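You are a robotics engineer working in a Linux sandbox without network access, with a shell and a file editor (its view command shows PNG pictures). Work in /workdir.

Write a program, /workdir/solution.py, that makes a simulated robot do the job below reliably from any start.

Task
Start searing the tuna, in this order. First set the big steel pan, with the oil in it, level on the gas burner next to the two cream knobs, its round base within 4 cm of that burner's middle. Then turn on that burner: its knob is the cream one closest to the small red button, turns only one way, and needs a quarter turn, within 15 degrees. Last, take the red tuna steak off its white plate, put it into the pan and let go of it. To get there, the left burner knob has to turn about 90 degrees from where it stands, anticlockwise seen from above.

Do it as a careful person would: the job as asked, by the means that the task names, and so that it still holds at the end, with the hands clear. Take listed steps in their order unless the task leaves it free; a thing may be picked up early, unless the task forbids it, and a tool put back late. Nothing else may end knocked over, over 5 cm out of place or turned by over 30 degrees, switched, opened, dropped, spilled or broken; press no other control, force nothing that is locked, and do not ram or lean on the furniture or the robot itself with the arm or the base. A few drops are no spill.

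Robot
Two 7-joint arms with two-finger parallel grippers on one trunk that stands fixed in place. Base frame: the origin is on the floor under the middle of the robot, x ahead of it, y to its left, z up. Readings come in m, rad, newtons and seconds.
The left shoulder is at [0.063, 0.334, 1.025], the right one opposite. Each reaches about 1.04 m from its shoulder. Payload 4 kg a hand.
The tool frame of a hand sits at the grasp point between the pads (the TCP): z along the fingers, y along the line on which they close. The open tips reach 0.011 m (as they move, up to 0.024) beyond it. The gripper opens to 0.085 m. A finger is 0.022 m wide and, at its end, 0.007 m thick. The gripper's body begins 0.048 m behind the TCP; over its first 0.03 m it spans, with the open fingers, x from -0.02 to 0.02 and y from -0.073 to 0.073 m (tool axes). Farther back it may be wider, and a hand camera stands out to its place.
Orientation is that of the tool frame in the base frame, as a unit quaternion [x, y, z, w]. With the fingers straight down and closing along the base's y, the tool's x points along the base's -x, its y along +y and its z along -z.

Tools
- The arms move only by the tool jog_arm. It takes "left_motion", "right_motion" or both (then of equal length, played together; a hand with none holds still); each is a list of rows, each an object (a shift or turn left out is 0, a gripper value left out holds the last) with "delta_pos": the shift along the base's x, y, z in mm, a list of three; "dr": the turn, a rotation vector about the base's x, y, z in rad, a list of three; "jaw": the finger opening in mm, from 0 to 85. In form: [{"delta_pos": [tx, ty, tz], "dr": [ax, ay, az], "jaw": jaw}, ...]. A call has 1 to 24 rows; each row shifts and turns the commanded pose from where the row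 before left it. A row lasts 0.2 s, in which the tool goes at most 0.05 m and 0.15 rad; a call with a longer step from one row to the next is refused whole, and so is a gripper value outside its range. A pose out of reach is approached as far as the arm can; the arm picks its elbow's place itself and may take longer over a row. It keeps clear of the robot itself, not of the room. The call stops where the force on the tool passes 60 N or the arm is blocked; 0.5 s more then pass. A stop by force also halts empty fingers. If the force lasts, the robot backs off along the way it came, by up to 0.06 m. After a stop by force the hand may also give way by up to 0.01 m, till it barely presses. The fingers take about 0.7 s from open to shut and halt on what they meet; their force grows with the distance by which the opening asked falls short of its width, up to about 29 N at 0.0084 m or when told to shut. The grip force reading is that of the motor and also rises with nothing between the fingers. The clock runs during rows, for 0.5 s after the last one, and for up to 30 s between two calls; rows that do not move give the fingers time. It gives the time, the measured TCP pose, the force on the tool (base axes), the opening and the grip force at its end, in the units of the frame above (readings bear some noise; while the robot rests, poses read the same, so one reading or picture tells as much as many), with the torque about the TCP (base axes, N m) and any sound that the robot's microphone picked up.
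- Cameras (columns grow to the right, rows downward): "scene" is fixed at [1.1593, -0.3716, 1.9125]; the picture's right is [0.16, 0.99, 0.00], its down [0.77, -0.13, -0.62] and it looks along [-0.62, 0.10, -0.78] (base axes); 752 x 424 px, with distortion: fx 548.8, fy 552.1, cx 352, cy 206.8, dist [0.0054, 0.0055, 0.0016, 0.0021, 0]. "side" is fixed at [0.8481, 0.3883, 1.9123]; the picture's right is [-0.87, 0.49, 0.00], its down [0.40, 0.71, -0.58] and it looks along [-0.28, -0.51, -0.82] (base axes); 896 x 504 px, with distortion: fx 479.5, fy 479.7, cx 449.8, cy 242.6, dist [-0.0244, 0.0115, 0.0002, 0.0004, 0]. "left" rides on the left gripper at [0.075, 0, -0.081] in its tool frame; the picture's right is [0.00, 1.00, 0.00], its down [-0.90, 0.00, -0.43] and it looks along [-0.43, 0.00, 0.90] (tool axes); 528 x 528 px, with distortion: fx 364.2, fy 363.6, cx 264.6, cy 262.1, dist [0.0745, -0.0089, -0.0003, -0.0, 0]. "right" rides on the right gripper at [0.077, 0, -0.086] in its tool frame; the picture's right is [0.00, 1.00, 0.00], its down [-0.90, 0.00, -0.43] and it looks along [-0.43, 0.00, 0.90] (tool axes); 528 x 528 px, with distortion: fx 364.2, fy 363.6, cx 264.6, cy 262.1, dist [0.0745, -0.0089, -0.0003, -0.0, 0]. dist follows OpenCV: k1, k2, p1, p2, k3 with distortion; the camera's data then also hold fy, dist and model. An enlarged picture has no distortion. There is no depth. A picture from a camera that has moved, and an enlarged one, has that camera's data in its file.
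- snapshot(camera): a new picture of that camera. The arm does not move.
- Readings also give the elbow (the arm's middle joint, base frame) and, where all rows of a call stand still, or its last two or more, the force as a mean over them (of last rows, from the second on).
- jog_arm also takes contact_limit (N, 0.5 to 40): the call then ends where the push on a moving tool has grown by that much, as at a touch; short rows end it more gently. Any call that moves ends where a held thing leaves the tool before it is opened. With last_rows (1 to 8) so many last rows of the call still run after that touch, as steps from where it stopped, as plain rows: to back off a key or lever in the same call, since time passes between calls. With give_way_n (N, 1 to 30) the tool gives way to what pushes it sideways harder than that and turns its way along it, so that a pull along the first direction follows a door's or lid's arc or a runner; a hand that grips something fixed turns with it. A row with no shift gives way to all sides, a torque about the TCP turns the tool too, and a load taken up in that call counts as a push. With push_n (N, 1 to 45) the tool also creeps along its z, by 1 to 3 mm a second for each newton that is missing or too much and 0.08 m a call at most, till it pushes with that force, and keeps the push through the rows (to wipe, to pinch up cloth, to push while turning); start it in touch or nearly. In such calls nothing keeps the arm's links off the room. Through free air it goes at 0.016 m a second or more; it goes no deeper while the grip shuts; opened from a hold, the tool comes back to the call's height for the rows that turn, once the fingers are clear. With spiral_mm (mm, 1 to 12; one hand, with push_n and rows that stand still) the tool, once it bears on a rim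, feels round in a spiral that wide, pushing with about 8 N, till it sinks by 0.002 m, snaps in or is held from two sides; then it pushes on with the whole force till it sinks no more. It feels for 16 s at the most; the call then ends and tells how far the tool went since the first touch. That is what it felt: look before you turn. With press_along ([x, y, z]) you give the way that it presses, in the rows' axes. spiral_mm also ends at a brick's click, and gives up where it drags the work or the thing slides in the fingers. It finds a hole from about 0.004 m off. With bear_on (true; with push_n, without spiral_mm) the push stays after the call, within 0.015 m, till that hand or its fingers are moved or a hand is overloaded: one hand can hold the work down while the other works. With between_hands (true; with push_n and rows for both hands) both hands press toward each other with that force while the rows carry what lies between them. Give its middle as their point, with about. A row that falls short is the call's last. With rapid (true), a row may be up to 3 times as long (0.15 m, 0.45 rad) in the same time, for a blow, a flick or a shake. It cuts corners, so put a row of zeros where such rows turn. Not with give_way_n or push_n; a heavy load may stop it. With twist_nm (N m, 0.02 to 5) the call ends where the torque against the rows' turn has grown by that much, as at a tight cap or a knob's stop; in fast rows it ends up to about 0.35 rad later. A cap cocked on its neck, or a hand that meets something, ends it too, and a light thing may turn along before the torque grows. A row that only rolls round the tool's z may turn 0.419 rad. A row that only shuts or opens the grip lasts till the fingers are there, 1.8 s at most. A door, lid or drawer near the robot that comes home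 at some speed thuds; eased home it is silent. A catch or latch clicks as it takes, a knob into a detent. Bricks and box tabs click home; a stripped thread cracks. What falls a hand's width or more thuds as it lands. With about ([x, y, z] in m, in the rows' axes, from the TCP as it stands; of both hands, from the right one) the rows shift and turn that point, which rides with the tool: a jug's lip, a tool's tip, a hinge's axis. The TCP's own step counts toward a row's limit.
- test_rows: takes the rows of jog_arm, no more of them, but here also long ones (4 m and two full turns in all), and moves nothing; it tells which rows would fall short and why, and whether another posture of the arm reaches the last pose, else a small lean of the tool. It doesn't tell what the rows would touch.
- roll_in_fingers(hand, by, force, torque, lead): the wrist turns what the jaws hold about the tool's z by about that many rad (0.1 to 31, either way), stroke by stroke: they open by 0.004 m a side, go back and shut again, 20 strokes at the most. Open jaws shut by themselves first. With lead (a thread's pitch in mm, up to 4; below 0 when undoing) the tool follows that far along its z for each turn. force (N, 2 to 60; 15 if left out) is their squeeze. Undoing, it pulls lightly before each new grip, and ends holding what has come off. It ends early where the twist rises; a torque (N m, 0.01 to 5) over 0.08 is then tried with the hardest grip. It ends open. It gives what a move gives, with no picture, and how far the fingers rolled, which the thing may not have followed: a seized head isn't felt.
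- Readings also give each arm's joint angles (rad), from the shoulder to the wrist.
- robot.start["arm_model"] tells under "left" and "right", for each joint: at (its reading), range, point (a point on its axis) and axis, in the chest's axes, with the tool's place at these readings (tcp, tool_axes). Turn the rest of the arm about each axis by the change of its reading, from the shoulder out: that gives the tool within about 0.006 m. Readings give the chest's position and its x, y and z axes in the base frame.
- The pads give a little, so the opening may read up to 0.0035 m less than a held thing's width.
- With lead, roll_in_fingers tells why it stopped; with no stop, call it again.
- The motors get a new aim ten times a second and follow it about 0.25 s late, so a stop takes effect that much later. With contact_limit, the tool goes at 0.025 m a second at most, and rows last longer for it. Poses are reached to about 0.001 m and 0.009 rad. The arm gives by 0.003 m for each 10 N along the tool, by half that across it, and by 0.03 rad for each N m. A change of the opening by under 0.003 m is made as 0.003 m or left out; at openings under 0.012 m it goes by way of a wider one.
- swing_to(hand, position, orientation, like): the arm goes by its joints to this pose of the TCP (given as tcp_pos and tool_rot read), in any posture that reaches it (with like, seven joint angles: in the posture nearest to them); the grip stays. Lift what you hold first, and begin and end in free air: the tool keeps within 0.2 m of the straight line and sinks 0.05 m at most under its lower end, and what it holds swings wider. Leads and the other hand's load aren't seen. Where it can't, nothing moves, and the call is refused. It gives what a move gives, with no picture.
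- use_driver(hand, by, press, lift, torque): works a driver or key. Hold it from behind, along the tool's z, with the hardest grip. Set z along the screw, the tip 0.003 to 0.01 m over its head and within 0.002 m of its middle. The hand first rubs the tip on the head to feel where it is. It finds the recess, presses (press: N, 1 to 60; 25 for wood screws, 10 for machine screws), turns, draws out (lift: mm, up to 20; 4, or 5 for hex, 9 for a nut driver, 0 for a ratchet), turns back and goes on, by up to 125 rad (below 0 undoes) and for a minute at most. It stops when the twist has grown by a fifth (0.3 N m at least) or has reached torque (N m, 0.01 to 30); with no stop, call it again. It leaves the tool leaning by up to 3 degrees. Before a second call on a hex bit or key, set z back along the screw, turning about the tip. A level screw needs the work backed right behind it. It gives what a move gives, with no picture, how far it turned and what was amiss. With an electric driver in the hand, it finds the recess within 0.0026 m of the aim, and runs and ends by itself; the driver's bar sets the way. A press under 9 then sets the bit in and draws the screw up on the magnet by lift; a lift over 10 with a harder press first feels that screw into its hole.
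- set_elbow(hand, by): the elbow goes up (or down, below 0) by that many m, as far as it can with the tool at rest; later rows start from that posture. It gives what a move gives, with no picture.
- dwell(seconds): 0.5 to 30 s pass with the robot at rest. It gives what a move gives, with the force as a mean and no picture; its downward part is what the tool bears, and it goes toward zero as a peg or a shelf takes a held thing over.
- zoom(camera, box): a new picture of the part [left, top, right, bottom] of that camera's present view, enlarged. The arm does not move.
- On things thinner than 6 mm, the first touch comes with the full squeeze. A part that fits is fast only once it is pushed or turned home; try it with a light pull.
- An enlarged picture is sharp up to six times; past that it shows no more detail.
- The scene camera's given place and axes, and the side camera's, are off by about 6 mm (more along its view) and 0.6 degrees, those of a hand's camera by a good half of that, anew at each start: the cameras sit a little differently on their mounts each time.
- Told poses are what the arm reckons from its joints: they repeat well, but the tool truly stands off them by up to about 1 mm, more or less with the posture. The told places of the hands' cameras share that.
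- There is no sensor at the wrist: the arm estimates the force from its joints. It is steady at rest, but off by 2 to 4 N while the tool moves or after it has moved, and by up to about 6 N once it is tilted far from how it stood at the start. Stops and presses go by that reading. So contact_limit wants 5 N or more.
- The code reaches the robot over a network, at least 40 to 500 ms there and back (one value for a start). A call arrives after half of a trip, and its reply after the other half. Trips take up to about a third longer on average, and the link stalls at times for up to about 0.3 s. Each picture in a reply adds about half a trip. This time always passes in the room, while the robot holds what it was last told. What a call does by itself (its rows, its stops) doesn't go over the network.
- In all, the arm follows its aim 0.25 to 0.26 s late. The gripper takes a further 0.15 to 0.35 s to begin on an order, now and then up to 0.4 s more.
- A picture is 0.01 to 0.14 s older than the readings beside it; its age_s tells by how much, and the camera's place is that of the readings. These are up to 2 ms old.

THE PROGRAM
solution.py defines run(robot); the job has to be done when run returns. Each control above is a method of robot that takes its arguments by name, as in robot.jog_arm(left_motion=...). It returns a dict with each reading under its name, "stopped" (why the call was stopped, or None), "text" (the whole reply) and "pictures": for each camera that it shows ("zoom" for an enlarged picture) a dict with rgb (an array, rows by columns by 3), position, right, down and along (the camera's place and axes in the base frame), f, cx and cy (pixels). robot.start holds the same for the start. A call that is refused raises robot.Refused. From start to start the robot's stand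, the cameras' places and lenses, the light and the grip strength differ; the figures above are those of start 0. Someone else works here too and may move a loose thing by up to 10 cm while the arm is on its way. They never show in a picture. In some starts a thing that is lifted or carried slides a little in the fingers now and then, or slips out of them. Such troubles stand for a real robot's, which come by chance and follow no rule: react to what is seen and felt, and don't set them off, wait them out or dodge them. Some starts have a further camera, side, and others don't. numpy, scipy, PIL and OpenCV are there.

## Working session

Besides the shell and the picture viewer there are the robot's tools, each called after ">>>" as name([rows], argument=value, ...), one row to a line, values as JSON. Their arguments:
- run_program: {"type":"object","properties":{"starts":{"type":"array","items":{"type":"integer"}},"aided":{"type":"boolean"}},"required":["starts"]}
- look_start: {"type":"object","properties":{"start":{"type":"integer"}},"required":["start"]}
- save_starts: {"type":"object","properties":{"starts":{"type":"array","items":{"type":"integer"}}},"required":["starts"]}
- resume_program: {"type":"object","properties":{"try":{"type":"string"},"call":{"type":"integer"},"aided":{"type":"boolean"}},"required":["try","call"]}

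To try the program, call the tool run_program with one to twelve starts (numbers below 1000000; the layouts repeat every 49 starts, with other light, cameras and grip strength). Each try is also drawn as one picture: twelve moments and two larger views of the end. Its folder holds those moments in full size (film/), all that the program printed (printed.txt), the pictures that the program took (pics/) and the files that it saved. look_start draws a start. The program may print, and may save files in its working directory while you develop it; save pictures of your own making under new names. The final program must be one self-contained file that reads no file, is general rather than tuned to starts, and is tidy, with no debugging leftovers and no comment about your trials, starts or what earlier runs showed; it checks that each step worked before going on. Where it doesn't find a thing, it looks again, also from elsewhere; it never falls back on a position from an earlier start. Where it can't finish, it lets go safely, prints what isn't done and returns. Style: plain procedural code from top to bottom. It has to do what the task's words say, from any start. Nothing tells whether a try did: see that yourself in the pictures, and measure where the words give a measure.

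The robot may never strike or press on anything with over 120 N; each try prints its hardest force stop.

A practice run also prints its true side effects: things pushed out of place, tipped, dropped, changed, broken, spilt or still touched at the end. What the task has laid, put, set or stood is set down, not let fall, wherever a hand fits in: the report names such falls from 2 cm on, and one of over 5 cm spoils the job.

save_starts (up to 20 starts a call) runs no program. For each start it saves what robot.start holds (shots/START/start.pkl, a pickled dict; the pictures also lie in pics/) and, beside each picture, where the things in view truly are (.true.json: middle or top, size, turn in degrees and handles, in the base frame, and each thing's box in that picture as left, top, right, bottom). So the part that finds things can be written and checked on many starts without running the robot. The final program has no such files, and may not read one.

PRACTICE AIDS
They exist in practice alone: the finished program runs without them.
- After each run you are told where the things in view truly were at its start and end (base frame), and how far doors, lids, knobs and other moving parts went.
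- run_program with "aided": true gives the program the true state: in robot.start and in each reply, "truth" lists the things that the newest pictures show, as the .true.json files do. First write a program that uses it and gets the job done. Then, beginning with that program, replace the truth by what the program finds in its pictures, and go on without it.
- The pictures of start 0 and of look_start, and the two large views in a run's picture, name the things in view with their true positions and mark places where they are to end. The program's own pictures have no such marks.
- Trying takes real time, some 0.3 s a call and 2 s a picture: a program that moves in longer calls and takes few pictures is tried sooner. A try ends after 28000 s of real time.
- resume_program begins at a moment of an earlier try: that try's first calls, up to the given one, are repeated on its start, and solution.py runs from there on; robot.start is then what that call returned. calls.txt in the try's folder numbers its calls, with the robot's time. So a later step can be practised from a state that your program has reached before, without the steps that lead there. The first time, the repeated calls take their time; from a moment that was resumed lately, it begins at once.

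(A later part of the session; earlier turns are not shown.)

```bash
cd /workdir/runs/010_start2; grep -v -e 'snapshot' -e 'move<look' -e 'stand_by' -e 'shift<rise' -e fit_ring log.txt | sed 's/ M\[[^]]*\]//g' | cut -c1-190 | head -120
```

```text
  = counter_height 0.9160
  TRUE saute pan {'centre': [0.357, -0.406, 0.993], 'yaw': -142.0, 'tilt': 0}
  TRUE tuna steak {'centre': [0.471, 0.335, 0.928], 'top_z': 0.943}
  TRUE saute pan {'top': [0.435, -0.345, 0.935], 'yaw': -90.0}
  TRUE peppered tuna plate {'centre': [0.465, 0.335, 0.922], 'yaw': -70.0, 'tilt': 0}
  = calibrate ([0.0034, -0.0034, 0.0025, 0.0021, 0.0072, -0.0004], [[0.3742, 0.1247, 0.9459], [0.494, 0.1248, 0.9458]])
  = survey_stove {counter:0.9103 knob:[0.505, 0.1248, 0.9458] other_knob:[0.3852, 0.1247, 0.9458] button:[0.5892, 0.1247, 0.9283] off:3.1449 burner:[0.4451, -0.0883, 0.9323] travel:1.0603}
  = handle_direction (3.8048, 0.4953)
  = locate_pan ([0.4381, -0.3443, 0.9993], 3.8048)
  = choose_rim_grips {left:(1.3614, 1, 0.1745) right:(-1.9497, -1, 0.1745)}
27 move<grip_pan t42 | r [0.3885,-0.468,1.0697] F[1.6,-0.9,-0.2] w0.0552 g0.1
28 move<grip_pan t46 | l [0.4659,-0.2127,1.0725] F[0.3,0.7,-0.3] w0.0552 g0.0
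31 move<grip_pan t52 | l [0.4666,-0.2148,0.9822] F[0.0,1.0,-0.2] w0.0552 g0.2 | r [0.3888,-0.4696,0.9824] F[-0.8,-1.5,1.6] w0.0552 g0.1
34 set_jaws<grip_pan t55 | l [0.4667,-0.2143,0.9819] F[-1.2,3.1,-0.6] w0.0064 g21.5 | r [0.3886,-0.4708,0.9825] F[-0.9,-2.9,0.5] w0.0076 g21.3
  TRUE saute pan {'centre': [0.358, -0.405, 0.993], 'yaw': -142.0, 'tilt': 0}
  = grip_pan [0.4376, -0.3453, 0.9993]
35 shift<carry_pan t57 | l [0.4672,-0.2137,1.0074] F[-0.3,4.3,-5.9] w0.0064 g21.6 | r [0.3885,-0.4702,1.007] F[0.0,-3.6,-8.3] w0.0076 g21.6
  TRUE saute pan {'centre': [0.358, -0.405, 1.018], 'yaw': -142.0, 'tilt': 0}
  TRUE saute pan {'top': [0.436, -0.344, 0.96], 'yaw': -90.0}
36 shift<carry_pan t62 | l [0.4721,0.0385,1.0078] F[1.6,2.6,-4.6] w0.0064 g21.8 | r [0.3952,-0.2177,1.0072] F[-1.7,-4.1,-8.0] w0.008 g21.1
  TRUE saute pan {'centre': [0.364, -0.153, 1.018], 'yaw': -142.0, 'tilt': 0}
  TRUE saute pan {'top': [0.441, -0.092, 0.96], 'yaw': -90.0}
37 shift<carry_pan t65 | l [0.4732,0.0381,0.982] F[0.4,6.5,-4.4] w0.0064 g21.1 | r [0.3951,-0.2179,0.9828] F[-1.5,-3.5,-3.9] w0.0076 g21.5
  TRUE saute pan {'centre': [0.365, -0.153, 0.993], 'yaw': -142.0, 'tilt': 0}
  TRUE saute pan {'top': [0.442, -0.092, 0.935], 'yaw': -90.0}
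38 set_jaws<set_pan_on_burner t69 | l [0.4725,0.0382,0.9809] F[0.8,2.2,0.2] w0.0552 g0.1 | r [0.3948,-0.2181,0.9829] F[-0.2,-0.1,-0.6] w0.0555 g0.0
  TRUE saute pan {'top': [0.442, -0.093, 0.935], 'yaw': -90.0}
  = pan_on_burner [0.4411, -0.0923, 0.9993]
  = knob_setting -0.0004
47 move<turn_burner_on t86 | l [0.5057,0.1257,1.0602] F[0.1,0.1,0.4] w0.0324 g0.2
48 move<turn_burner_on t87 | l [0.5044,0.1247,1.0054] F[-0.2,1.2,1.0] w0.0324 g0.1
49 move<turn_burner_on t91 | l [0.5049,0.1242,0.9567] F[-1.4,2.1,0.4] w0.0324 g0.1
50 set_jaws<turn_burner_on t92 | l [0.5049,0.125,0.9567] F[-1.6,4.1,0.1] w0.0128 g22.3
51 turn_burner_on t96 | l [0.5051,0.125,0.9567] F[1.3,3.4,1.8] w0.0128 g21.8
  !! heard: click
52 set_jaws<turn_burner_on t98 | l [0.5049,0.124,0.9566] F[0.6,0.1,1.6] w0.032 g0.1
  = knob_setting 1.5742
  = measure_steak pts10613@[0.4689, 0.3355, 0.9272]
  = lies_in_pan False
  = choose_steak_grip ([0.5044, 0.3208, 0.9272], 5.7596)
63 move<pick_steak t114 | l [0.5042,0.3212,1.0605] F[-1.2,0.5,0.5] w0.0853 g0.1
64 move<pick_steak t115 | l [0.504,0.3205,0.9647] F[-0.1,0.2,0.7] w0.0853 g0.0
  = steak_still_there True
66 move<pick_steak t120 | l [0.5043,0.3201,0.9258] F[-0.4,2.9,2.1] w0.0853 g0.2
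67 pick_steak<put_steak_in_pan t122 | l [0.5043,0.3199,0.93] F[1.1,1.3,2.3] w0.074 g3.0
  TRUE tuna steak {'centre': [0.47, 0.335, 0.928], 'top_z': 0.943}
68 squeeze_steak<pick_steak t124 | l [0.5042,0.3199,0.9313] F[0.8,-0.6,3.5] w0.0692 g3.5
  TRUE tuna steak {'centre': [0.47, 0.334, 0.928], 'top_z': 0.944}
69 squeeze_steak<pick_steak t126 | l [0.5041,0.3201,0.9325] F[-1.2,0.0,6.2] w0.0656 g4.8
  TRUE tuna steak {'centre': [0.47, 0.335, 0.928], 'top_z': 0.945}
70 squeeze_steak<pick_steak t127 | l [0.5042,0.3205,0.9328] F[-0.5,1.5,2.7] w0.064 g4.9
  TRUE tuna steak {'centre': [0.47, 0.335, 0.929], 'top_z': 0.945}
71 squeeze_steak<pick_steak t129 | l [0.5044,0.3207,0.9335] F[-0.6,-0.3,3.6] w0.0616 g7.8
  TRUE tuna steak {'centre': [0.47, 0.335, 0.929], 'top_z': 0.946}
  = holds_steak True
  = pick_steak 0.0560
73 shift<carry_steak t133 | l [0.5046,0.3202,0.9817] F[0.0,0.7,-2.7] w0.058 g6.0
  TRUE tuna steak {'centre': [0.472, 0.334, 0.957], 'top_z': 1.001}
  = holds_steak True
75 shift<carry_steak t135 | l [0.5046,0.3203,1.0826] F[1.4,0.4,-1.4] w0.0552 g0.1
  !! stopped in row 6 (left hand): the held thing left the tool; the commanded pose is now the measured one
  TRUE tuna steak {'centre': [0.438, 0.336, 0.93], 'top_z': 0.948}
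  = holds_steak False
  = carry_steak False
77 set_jaws<put_steak_in_pan t137 | l [0.5047,0.3203,1.0827] F[1.4,0.5,-1.3] w0.0853 g0.1
  = measure_steak pts11735@[0.4386, 0.3353, 0.9415]
  = lies_in_pan False
  = choose_steak_grip ([0.405, 0.3492, 0.9415], 2.8798)
82 move<pick_steak t144 | l [0.4051,0.3485,1.0605] F[-0.3,0.9,-0.3] w0.0853 g0.1
83 move<pick_steak t146 | l [0.4055,0.3494,0.9793] F[0.4,-0.1,1.7] w0.0853 g0.0
  = steak_still_there True
85 move<pick_steak t151 | l [0.4053,0.3489,0.9405] F[-1.3,0.5,3.2] w0.0853 g0.1
  TRUE tuna steak {'centre': [0.438, 0.336, 0.929], 'top_z': 0.947}
86 pick_steak<put_steak_in_pan t152 | l [0.4048,0.3494,0.9443] F[-0.6,1.2,3.0] w0.0736 g3.0
87 squeeze_steak<pick_steak t154 | l [0.4051,0.3498,0.9451] F[0.6,0.5,3.1] w0.0696 g3.6
  TRUE tuna steak {'centre': [0.439, 0.336, 0.929], 'top_z': 0.947}
88 squeeze_steak<pick_steak t156 | l [0.4052,0.3496,0.9465] F[-1.0,0.5,3.0] w0.0656 g5.1
89 squeeze_steak<pick_steak t157 | l [0.4053,0.3494,0.9481] F[-1.2,0.7,2.7] w0.0608 g7.2
  = holds_steak True
  = pick_steak 0.0600
91 shift<carry_steak t159 | l [0.4056,0.3495,0.9854] F[0.5,1.6,-0.6] w0.0508 g0.1
  !! stopped in row 8 (left hand): the held thing left the tool; the commanded pose is now the measured one
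  TRUE tuna steak {'centre': [0.438, 0.334, 0.93], 'top_z': 0.947}
  = holds_steak False
  = carry_steak False
93 set_jaws<put_steak_in_pan t161 | l [0.4057,0.3495,0.9857] F[0.4,1.5,-0.3] w0.0853 g0.1
  TRUE tuna steak {'centre': [0.438, 0.334, 0.929], 'top_z': 0.947}
  = measure_steak pts11695@[0.4388, 0.3332, 0.9269]
  = lies_in_pan False
  = choose_steak_grip ([0.4424, 0.2909, 0.9269], 4.6600)
99 move<pick_steak t172 | l [0.4431,0.2916,1.0605] F[0.9,0.2,0.1] w0.0853 g0.0
100 move<pick_steak t173 | l [0.4428,0.2907,0.9645] F[0.9,1.2,0.1] w0.0853 g0.0
  = steak_still_there True
102 move<pick_steak t178 | l [0.4433,0.2914,0.9268] F[0.6,2.9,3.8] w0.086 g0.6
103 pick_steak<put_steak_in_pan t180 | l [0.443,0.2901,0.9303] F[1.7,1.8,3.3] w0.0732 g1.8
  TRUE tuna steak {'centre': [0.438, 0.334, 0.929], 'top_z': 0.946}
104 squeeze_steak<pick_steak t182 | l [0.4425,0.2903,0.9313] F[1.7,1.3,5.0] w0.0692 g1.5
  TRUE tuna steak {'centre': [0.438, 0.334, 0.929], 'top_z': 0.945}
105 squeeze_steak<pick_steak t183 | l [0.442,0.2901,0.9326] F[-1.3,0.8,5.5] w0.0652 g4.5
106 squeeze_steak<pick_steak t185 | l [0.4433,0.2907,0.9315] F[0.6,-0.2,-0.9] w0.07 g0.5
  TRUE tuna steak {'centre': [0.439, 0.334, 0.929], 'top_z': 0.945}
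107 squeeze_steak<pick_steak t187 | l [0.4423,0.2905,0.9341] F[-0.2,1.1,4.4] w0.058 g6.2
  TRUE tuna steak {'centre': [0.439, 0.334, 0.929], 'top_z': 0.944}
108 squeeze_steak<pick_steak t189 | l [0.4425,0.2904,0.9352] F[0.3,-0.8,5.5] w0.0545 g7.7
  TRUE tuna steak {'centre': [0.439, 0.333, 0.929], 'top_z': 0.945}
  = holds_steak True
  = pick_steak 0.0520
110 shift<carry_steak t192 | l [0.4429,0.2907,0.9834] F[-1.0,0.7,-3.3] w0.0532 g4.3
  TRUE tuna steak {'centre': [0.439, 0.332, 0.953], 'top_z': 1.004}
  TRUE tuna steak {'centre': [0.439, 0.332, 0.952], 'top_z': 1.004}
  = holds_steak True
112 squeeze_steak<carry_steak t195 | l [0.4432,0.2908,0.9839] F[-0.2,0.4,-3.5] w0.05 g5.6
  TRUE tuna steak {'centre': [0.439, 0.333, 0.952], 'top_z': 1.007}
113 squeeze_steak<carry_steak t197 | l [0.443,0.2908,0.9845] F[0.1,0.5,-3.4] w0.046 g5.9
  TRUE tuna steak {'centre': [0.439, 0.334, 0.952], 'top_z': 1.009}
114 squeeze_steak<carry_steak t199 | l [0.4431,0.2906,0.9856] F[0.1,0.2,-3.0] w0.0428 g7.8
  TRUE tuna steak {'centre': [0.44, 0.334, 0.953], 'top_z': 1.01}
115 shift<carry_steak t200 | l [0.4428,0.2909,1.0635] F[1.2,0.9,0.5] w0.0392 g0.1
  !! stopped in row 5 (left hand): the held thing left the tool; the commanded pose is now the measured one
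  TRUE tuna steak {'centre': [0.449, 0.305, 0.93], 'top_z': 0.945}
```

View /workdir/runs/010_start2/film.png

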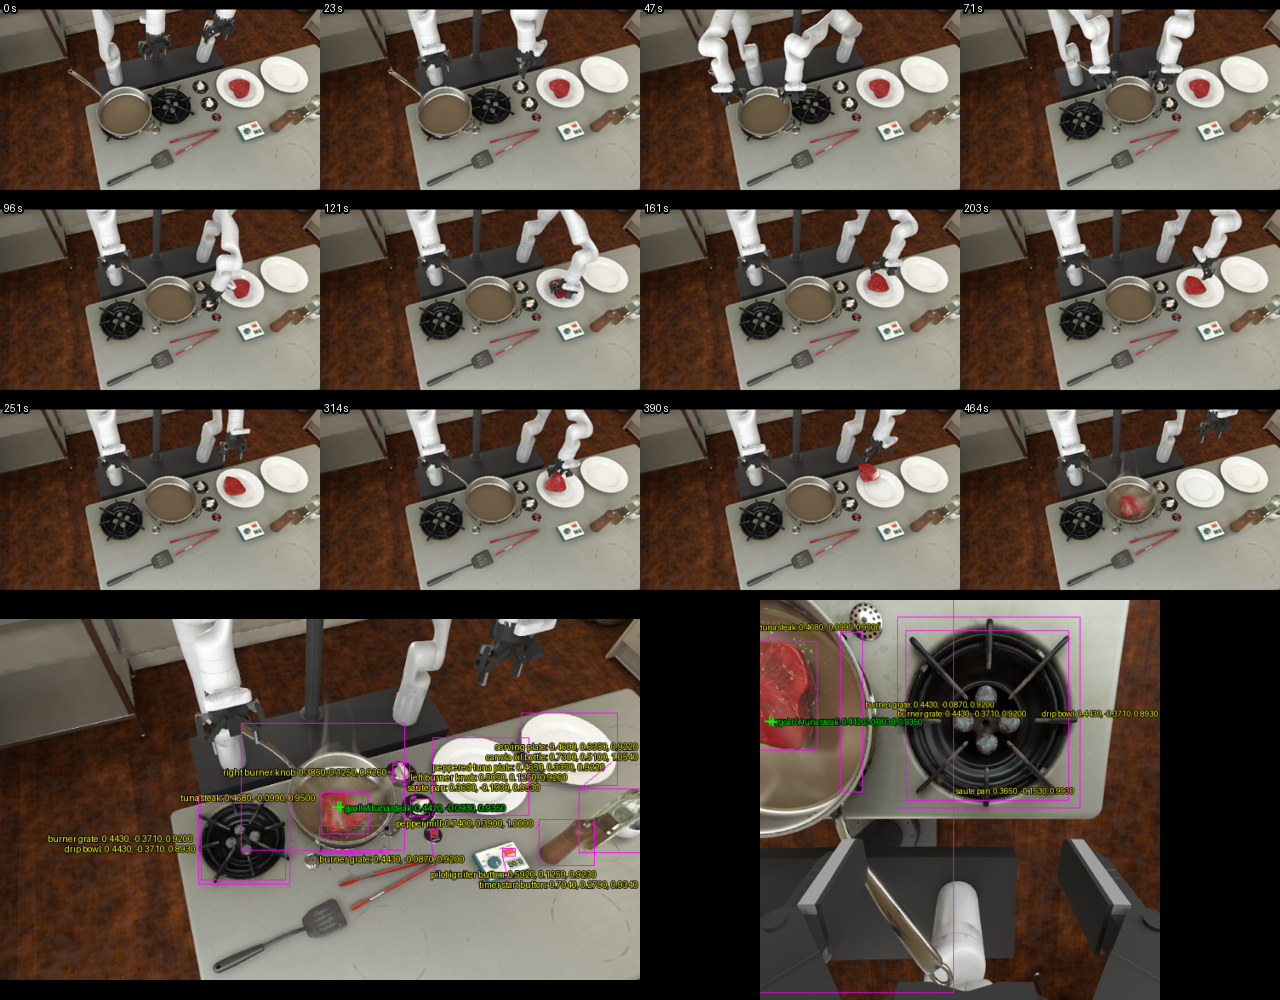

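```bash
cd /workdir/dev && cat p1_head.py p3_move.py p6_steak.py
```

```text
"""Start searing the tuna: pan onto the burner, burner on, steak into the pan.

Lengths are in m and angles in rad, in the base frame. A pose is (TCP position, tool rotation).
"rig" holds the robot and its latest readings, "stove" the measured places of the fixed things.
"""
import cv2
import numpy as np
from scipy import ndimage
from scipy.optimize import least_squares
from scipy.spatial.transform import Rotation

HANDS = ("left", "right")
UP = np.array([0.0, 0.0, 1.0])
DEG = np.pi / 180

# The robot.
OPEN = 0.085
FINGER_WIDTH = 0.022
WRIST_TO_TCP = 0.31
EASY_REACH = 0.68  # from the shoulder to the wrist
SHOULDER = {"left": np.array([0.063, 0.334, 1.025]), "right": np.array([0.063, -0.334, 1.025])}
FINGERS_DOWN = Rotation.from_quat([0, 1, 0, 0])
CAMERA_IN_TOOL = np.array([0.077, 0.0, -0.086])
CLEAR_SIGHT = np.array([-0.26, 0.0, 0.966])  # tool axes: the middle of the view that the fingers leave free

# The kitchen's things. Heights are over the counter, the pan's over its own foot.
BURNER_RADIUS = 0.115
GRATE_HEIGHT = 0.022
PAN_RADIUS = 0.136  # to the middle of the rim
PAN_RIM_WIDTH = 0.007
PAN_HEIGHT = 0.067
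PAN_FLOOR = 0.003
PAN_FLARE = 6 * DEG
PAN_BALANCE = 0.02  # how far its weight lies off the middle, toward the long handle
HANDLE_LINE = np.array([[0.165, 0.068], [0.21, 0.088], [0.27, 0.106], [0.35, 0.119]])  # (radius, height)
DIAL_RADIUS = 0.047
KNOB_HEIGHT = 0.0355
BUTTON_HEIGHT = 0.018
PLATE_FLOOR = 0.005
STEAK_THICKNESS = 0.028

# The way of working.
TRAVEL_HEIGHT = 0.15  # of the TCP over the counter: clear of the pan's rim
PAN_LIFT = 0.025
RIM_GRIP_DEPTH = 0.017
STEAK_SPAN = 0.081  # the most that the open fingers are to straddle
STEAK_SQUEEZE = 7.0  # N
TRIES = 5


# ---------------------------------------------------------------- moving and looking

def tcp(rig, hand):
    return np.array(rig["now"][hand + "_tcp_pos"])


def rotation_of(rig, hand):
    return Rotation.from_quat(rig["now"][hand + "_tool_rot"])


def easy_yaw(hand, position):
    """The yaw at which the last wrist joint stands in the middle of its range."""
    return bearing(position - SHOULDER[hand]) + np.pi


def lean_and_yaw(rotation, near_yaw):
    """A tool rotation as [lean about x, lean about y, yaw], with the yaw within half a turn of near_yaw."""
    lean = Rotation.align_vectors([rotation.apply(UP)], [-UP])[0]
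    yaw = (lean.inv() * rotation * FINGERS_DOWN.inv()).as_rotvec()[2]
    return np.append(lean.as_rotvec()[:2], near_yaw + wrap(yaw - near_yaw))


def jog(rig, rows, **stops):
    """Plays any number of rows for each hand in rows. False if the robot stopped on the way."""
    for first in range(0, len(next(iter(rows.values()))), 24):
        motions = {hand + "_motion": rows[hand][first:first + 24] for hand in rows}
        rig["now"] = rig["robot"].jog_arm(**motions, **stops)
        if rig["now"]["stopped"]:
            return False
    return True


def move(rig, goals, step=0.04, opening=None, eased=False, **stops):
    """Takes hands straight to their poses, turning them the way that their wrists allow. True if they arrived."""
    spans, count = {}, 1
    for hand, (position, rotation) in goals.items():
        wrist = rig["now"][hand + "_joint angles"][6] * (-1 if hand == "left" else 1)
        start = np.append(tcp(rig, hand), lean_and_yaw(rotation_of(rig, hand), easy_yaw(hand, tcp(rig, hand)) + wrist))
        change = np.append(position, lean_and_yaw(rotation, easy_yaw(hand, position))) - start
        spans[hand] = start, change
        count = max(count, int(np.linalg.norm(change[:3]) / step) + 1, int(np.linalg.norm(change[3:]) / 0.125) + 1)
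    shares = np.linspace(0, 1, count + 1)
    if eased:
        shares = (1 - np.cos(np.linspace(0, np.pi, int(count * np.pi / 2) + 2))) / 2
    jaw, rows = {} if opening is None else {"jaw": 1000 * opening}, {}
    for hand, (start, change) in spans.items():
        way = start + shares[:, None] * change
        turns = Rotation.from_rotvec(way[:, 3:] * [1, 1, 0]) * Rotation.from_rotvec(way[:, 3:] * UP)
        rows[hand] = [{"delta_pos": (1000 * shift).tolist(), "dr": turn.tolist(), **jaw}
                      for shift, turn in zip(np.diff(way[:, :3], axis=0), (turns[1:] * turns[:-1].inv()).as_rotvec())]
    return jog(rig, rows, **stops) and all(np.linalg.norm(tcp(rig, hand) - goals[hand][0]) < 0.008 for hand in goals)


def shift(rig, hands, by, step=0.02, eased=False, **stops):
    """Shifts hands alike and without turning them, so that what they hold is not strained. True if they arrived."""
    count = int(np.linalg.norm(by) / step) + 1
    shares = np.sin(np.linspace(0, np.pi, int(count * np.pi / 2) + 3)[1:-1]) if eased else np.ones(count)
    rows = [{"delta_pos": (1000 * by * share).tolist()} for share in shares / shares.sum()]
    goals = {hand: tcp(rig, hand) + by for hand in hands}
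    return (jog(rig, {hand: rows for hand in hands}, **stops)
            and all(np.linalg.norm(tcp(rig, hand) - goals[hand]) < 0.008 for hand in hands))


def set_jaws(rig, hands, opening):
    jog(rig, {hand: [{"jaw": 1000 * opening}, {}] for hand in hands})


def rise(rig, hands, z):
    """Takes hands straight up until none is below z."""
    lowest = min(tcp(rig, hand)[2] for hand in hands)
    if lowest < z - 0.005:
        shift(rig, hands, (z - lowest) * UP)


def stand_by(rig, hands):
    """Takes hands up in front of their own shoulders, out of the way."""
    goals = {hand: (SHOULDER[hand] + [0.3, 0.0, 0.19], tool_rotation(np.pi, 0.25)) for hand in hands}
    for hand, goal in goals.items():
        if np.linalg.norm(tcp(rig, hand) - goal[0]) > 0.02:
            rise(rig, [hand], goal[0][2] - 0.11)
            move(rig, {hand: goal}, opening=OPEN)


def photo(rig, camera):
    pic = rig["robot"].snapshot(camera=camera)["pictures"][camera]
    return without_hands(remounted(pic, rig["mount_error"]) if camera == "left" else pic, rig["now"])


def overview(rig):
    """New pictures from the room's fixed cameras."""
    return [photo(rig, camera) for camera in rig["robot"].start["pictures"] if camera not in HANDS]


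def look(rig, hand, target, distance, turn=0.0, pitch=0.3):
    """A hand's picture of target from that distance, with the hand turned so far from its easy yaw."""
    rotation = tool_rotation(easy_yaw(hand, target) + turn, pitch)
    move(rig, {hand: (target - rotation.apply(CAMERA_IN_TOOL + distance * CLEAR_SIGHT), rotation)}, opening=OPEN)
    return photo(rig, hand)


# ---------------------------------------------------------------- step 3: the steak

def measure_steak(rig, stove, guess):
    """The steak's outline, as points at half its thickness, from two views of the left hand; or None."""
    for _ in range(3):
        slanted = look(rig, "left", guess, 0.28, pitch=0.55)
        rough = find_steak(slanted, guess, 0.22, 0.001)
        if rough is None:
            return None
        guess = rough.mean(0)
        upright = look(rig, "left", guess, 0.25, pitch=0.27)
        outline = find_steak(upright, guess, 0.2, 0.001)
        if outline is None:
            return None
        # The steak's middle lies where the two lines of sight cross.
        rays = np.array([outline.mean(0) - upright["position"], slanted["position"] - rough.mean(0)]).T
        baseline = slanted["position"] - upright["position"]
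        lengths = np.linalg.lstsq(rays, baseline, rcond=None)[0]
        outline = upright["position"] + lengths[0] * (outline - upright["position"])
        height = outline[0, 2] - stove["counter"]
        if np.linalg.norm(rays @ lengths - baseline) < 0.006 and 0.0 < height < 0.11:
            return outline
        guess = upright["position"] + rays[:, 0]
    return None


def locate_steak(rig, stove, last_held):
    """The steak's outline, or None. It looks first where the hand last had it, if it has."""
    level = at_height(stove["knob"], stove["counter"] + PLATE_FLOOR + STEAK_THICKNESS / 2)
    if last_held is not None:
        outline = measure_steak(rig, stove, at_height(last_held, level[2]))
        if outline is not None:
            return outline
    stand_by(rig, ["left"])
    patches = [find_steak(pic, level, 0.7, 0.003) for pic in overview(rig)]
    guesses = [patch.mean(0) for patch in patches if patch is not None]
    guesses += [level + [-0.05, y, 0.0] for y in (0.2, 0.4, 0.0, -0.2)]
    for guess in guesses:
        outline = measure_steak(rig, stove, guess)
        if outline is not None:
            return outline
    return None


def choose_steak_grip(stove, rim, outline, failed):
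    """The grip nearest the steak's middle that the open fingers can straddle, as (point, bearing); or None.

    The steak is wider than the gripper, so this is across a lobe, which lies toward the bearing.
    """
    middle, best, least = outline.mean(0), None, np.inf
    fixtures = [(stove["knob"], 0.025), (stove["other_knob"], 0.025), (stove["button"], 0.016)]
    for angle in np.arange(0, 360, 3) * DEG:
        outward, across = heading(angle), heading(angle + np.pi / 2)
        out, side = (outline - middle) @ outward, (outline - middle) @ across
        for offset in np.arange(0.0, out.max() - 0.015, 0.001):
            between = side[np.abs(out - offset) < FINGER_WIDTH / 2]
            if np.ptp(between) <= STEAK_SPAN:
                break
        else:
            continue
        point = middle + offset * outward + (between.min() + between.max()) / 2 * across
        outer = side[out > offset + FINGER_WIDTH / 2]
        taper = max(between.max() - outer.max(), outer.min() - between.min())
        cost = offset + 0.5 * taper + 0.02 * sum(abs(wrap(angle - other)) < 25 * DEG for other in failed)
        for sign in (-1, 1):
            finger, knuckle = point + sign * (OPEN / 2 + 0.005) * across, point + sign * 0.065 * across
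            if any(gap(finger, place) < radius + 0.012 for place, radius in fixtures):
                cost = np.inf
            if min(abs(gap(part, rim) - PAN_RADIUS) for part in (finger, knuckle)) < 0.022:
                cost = np.inf
        if cost < least:
            best, least = (point, angle), cost
    return best


def steak_still_there(rig, outline):
    """Whether what the left hand now sees of the steak fits the outline."""
    pic, middle = photo(rig, "left"), outline.mean(0)
    view, seen = sample(pic, (middle + 0.93 * (outline - middle))[::5, None], 0.002)
    return seen.any() and np.mean(redness(view[seen]) > 0.06) > 0.9


def squeeze_steak(rig, opening):
    """Closes on from that opening in small steps till the soft steak is held just firmly. The new opening."""
    while rig["now"]["left_grasp_force"] < STEAK_SQUEEZE and opening > 0.03:
        closer = opening - 0.004
        give = tip_length(closer) - tip_length(opening)
        jog(rig, {"left": [{"jaw": 1000 * closer, "delta_pos": [0.0, 0.0, 1000 * give]}, {}]})
        opening = closer
    return opening


def holds_steak(rig):
    """Whether the fingers feel something and the hand's camera sees red between them."""
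    between = tcp(rig, "left") + rotation_of(rig, "left").apply(level_grid(np.zeros(3), 0.012, 0.002).reshape(-1, 3))
    view, _ = sample(photo(rig, "left"), between[:, None], 0.002)
    return rig["now"]["left_grasp_force"] > 1.5 and np.mean(redness(view) > 0.06) > 0.15


def pick_steak(rig, stove, outline, point, angle):
    """Grips the steak where it lies. The opening that holds it, or None."""
    yaw = min((angle, angle + np.pi), key=lambda yaw: abs(wrap(yaw - easy_yaw("left", point))))
    rotation = tool_rotation(yaw)
    underside = max(point[2] - STEAK_THICKNESS / 2, stove["counter"])
    low = at_height(point, underside + tip_length(OPEN) + 0.001)
    over = low + (STEAK_THICKNESS + 0.012) * UP
    move(rig, {"left": (at_height(point, max(stove["travel"], over[2])), rotation)}, opening=OPEN)
    if not move(rig, {"left": (over, rotation)}, step=0.02) or not steak_still_there(rig, outline):
        return None
    if not move(rig, {"left": (low, rotation)}, step=0.002, contact_limit=7):
        shift(rig, ["left"], 0.002 * UP)
    if tcp(rig, "left")[2] > low[2] + 0.012:
        return None
    jog(rig, {"left": [{"jaw": 72.0, "delta_pos": [0.0, 0.0, 1000 * (tip_length(0.072) - tip_length(OPEN))]}, {}]})
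    opening = squeeze_steak(rig, 0.072)
    return opening if holds_steak(rig) else None


def lay_steak(rig, place, outward):
    """Lowers the hanging steak, drawing it toward the held lobe so that it comes to lie flat, and lets go."""
    low = place + (tip_length(rig["now"]["left_gripper_width"]) + 0.003) * UP
    rotation = rotation_of(rig, "left")
    move(rig, {"left": (low - 0.04 * outward + 0.075 * UP, rotation)}, step=0.02, eased=True)
    move(rig, {"left": (low + 0.015 * UP, rotation)}, step=0.01)
    move(rig, {"left": (low, rotation)}, step=0.002, contact_limit=7)
    set_jaws(rig, ["left"], OPEN)
    shift(rig, ["left"], 0.012 * outward + 0.004 * UP, step=0.005)


def carry_steak(rig, rim, outline, point, angle, opening):
    """Takes the gripped steak over the rim and lays it in the middle of the pan. False if it is lost on the way."""
    outward = heading(angle)
    hang = np.max((point - outline) @ outward) + 0.01
    place = at_height(rim + point - outline.mean(0), rim[2] - PAN_HEIGHT + PAN_FLOOR)
    clear = rim[2] + hang + 0.01
    for goal in (tcp(rig, "left") + 0.05 * UP, at_height(point, clear), at_height(place - 0.04 * outward, clear)):
        arrived = shift(rig, ["left"], goal - tcp(rig, "left"), step=0.03 if goal[2] == clear else 0.01, eased=True)
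        if not holds_steak(rig):
            return False
        if rig["now"]["left_grasp_force"] < 0.8 * STEAK_SQUEEZE:
            opening = squeeze_steak(rig, opening)
        if not arrived:
            shift(rig, ["left"], goal - tcp(rig, "left"), eased=True)
    lay_steak(rig, place, outward)
    return True


def lies_in_pan(outline, rim):
    inside = np.linalg.norm((outline - rim)[:, :2], axis=1).max() < PAN_RADIUS
    return inside and outline[0, 2] < rim[2] - PAN_HEIGHT + PAN_FLOOR + STEAK_THICKNESS


def put_steak_in_pan(rig, stove, rim):
    """True once the steak is seen to lie in the pan."""
    last_held, failed = None, []
    for attempt in range(2 * TRIES + 1):
        outline = locate_steak(rig, stove, last_held)
        if outline is None or lies_in_pan(outline, rim) or attempt == 2 * TRIES:
            return outline is not None and lies_in_pan(outline, rim)
        grip = choose_steak_grip(stove, rim, outline, failed)
        if grip is None:
            return False
        opening = pick_steak(rig, stove, outline, *grip)
        if opening is not None:
            carry_steak(rig, rim, outline, *grip, opening)
        elif tcp(rig, "left")[2] < grip[0][2] + STEAK_THICKNESS:
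            failed.append(grip[1])
        last_held = tcp(rig, "left")
        set_jaws(rig, ["left"], OPEN)
        rise(rig, ["left"], stove["travel"])


# ---------------------------------------------------------------- the job

def sear(rig, steps):
    """Does the steps in their order and strikes each off the list once it is seen to be done."""
    stove = survey_stove(rig)
    if stove is None:
        return
    rim = set_pan_on_burner(rig, stove)
    if rim is None:
        return
    pan_step = steps.pop(0)
    if not turn_burner_on(rig, stove):
        return
    steps.pop(0)
    if not put_steak_in_pan(rig, stove, rim):
        return
    steps.pop(0)
    if pan_on_burner(rig, stove) is None and set_pan_on_burner(rig, stove) is None:
        steps.append(pan_step)


def run(robot):
    rig = {"robot": robot, "now": robot.start, "mount_error": np.zeros(6)}
    steps = ["set the pan on the burner", "turn the burner on", "put the tuna into the pan"]
    try:
        sear(rig, steps)
        stand_by(rig, HANDS)
    except robot.Refused as refusal:
        print("The robot refused a call:", refusal)
    print("Not done: " + "; ".join(steps) if steps else "Done: the tuna lies in the pan on the lit burner.")
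```

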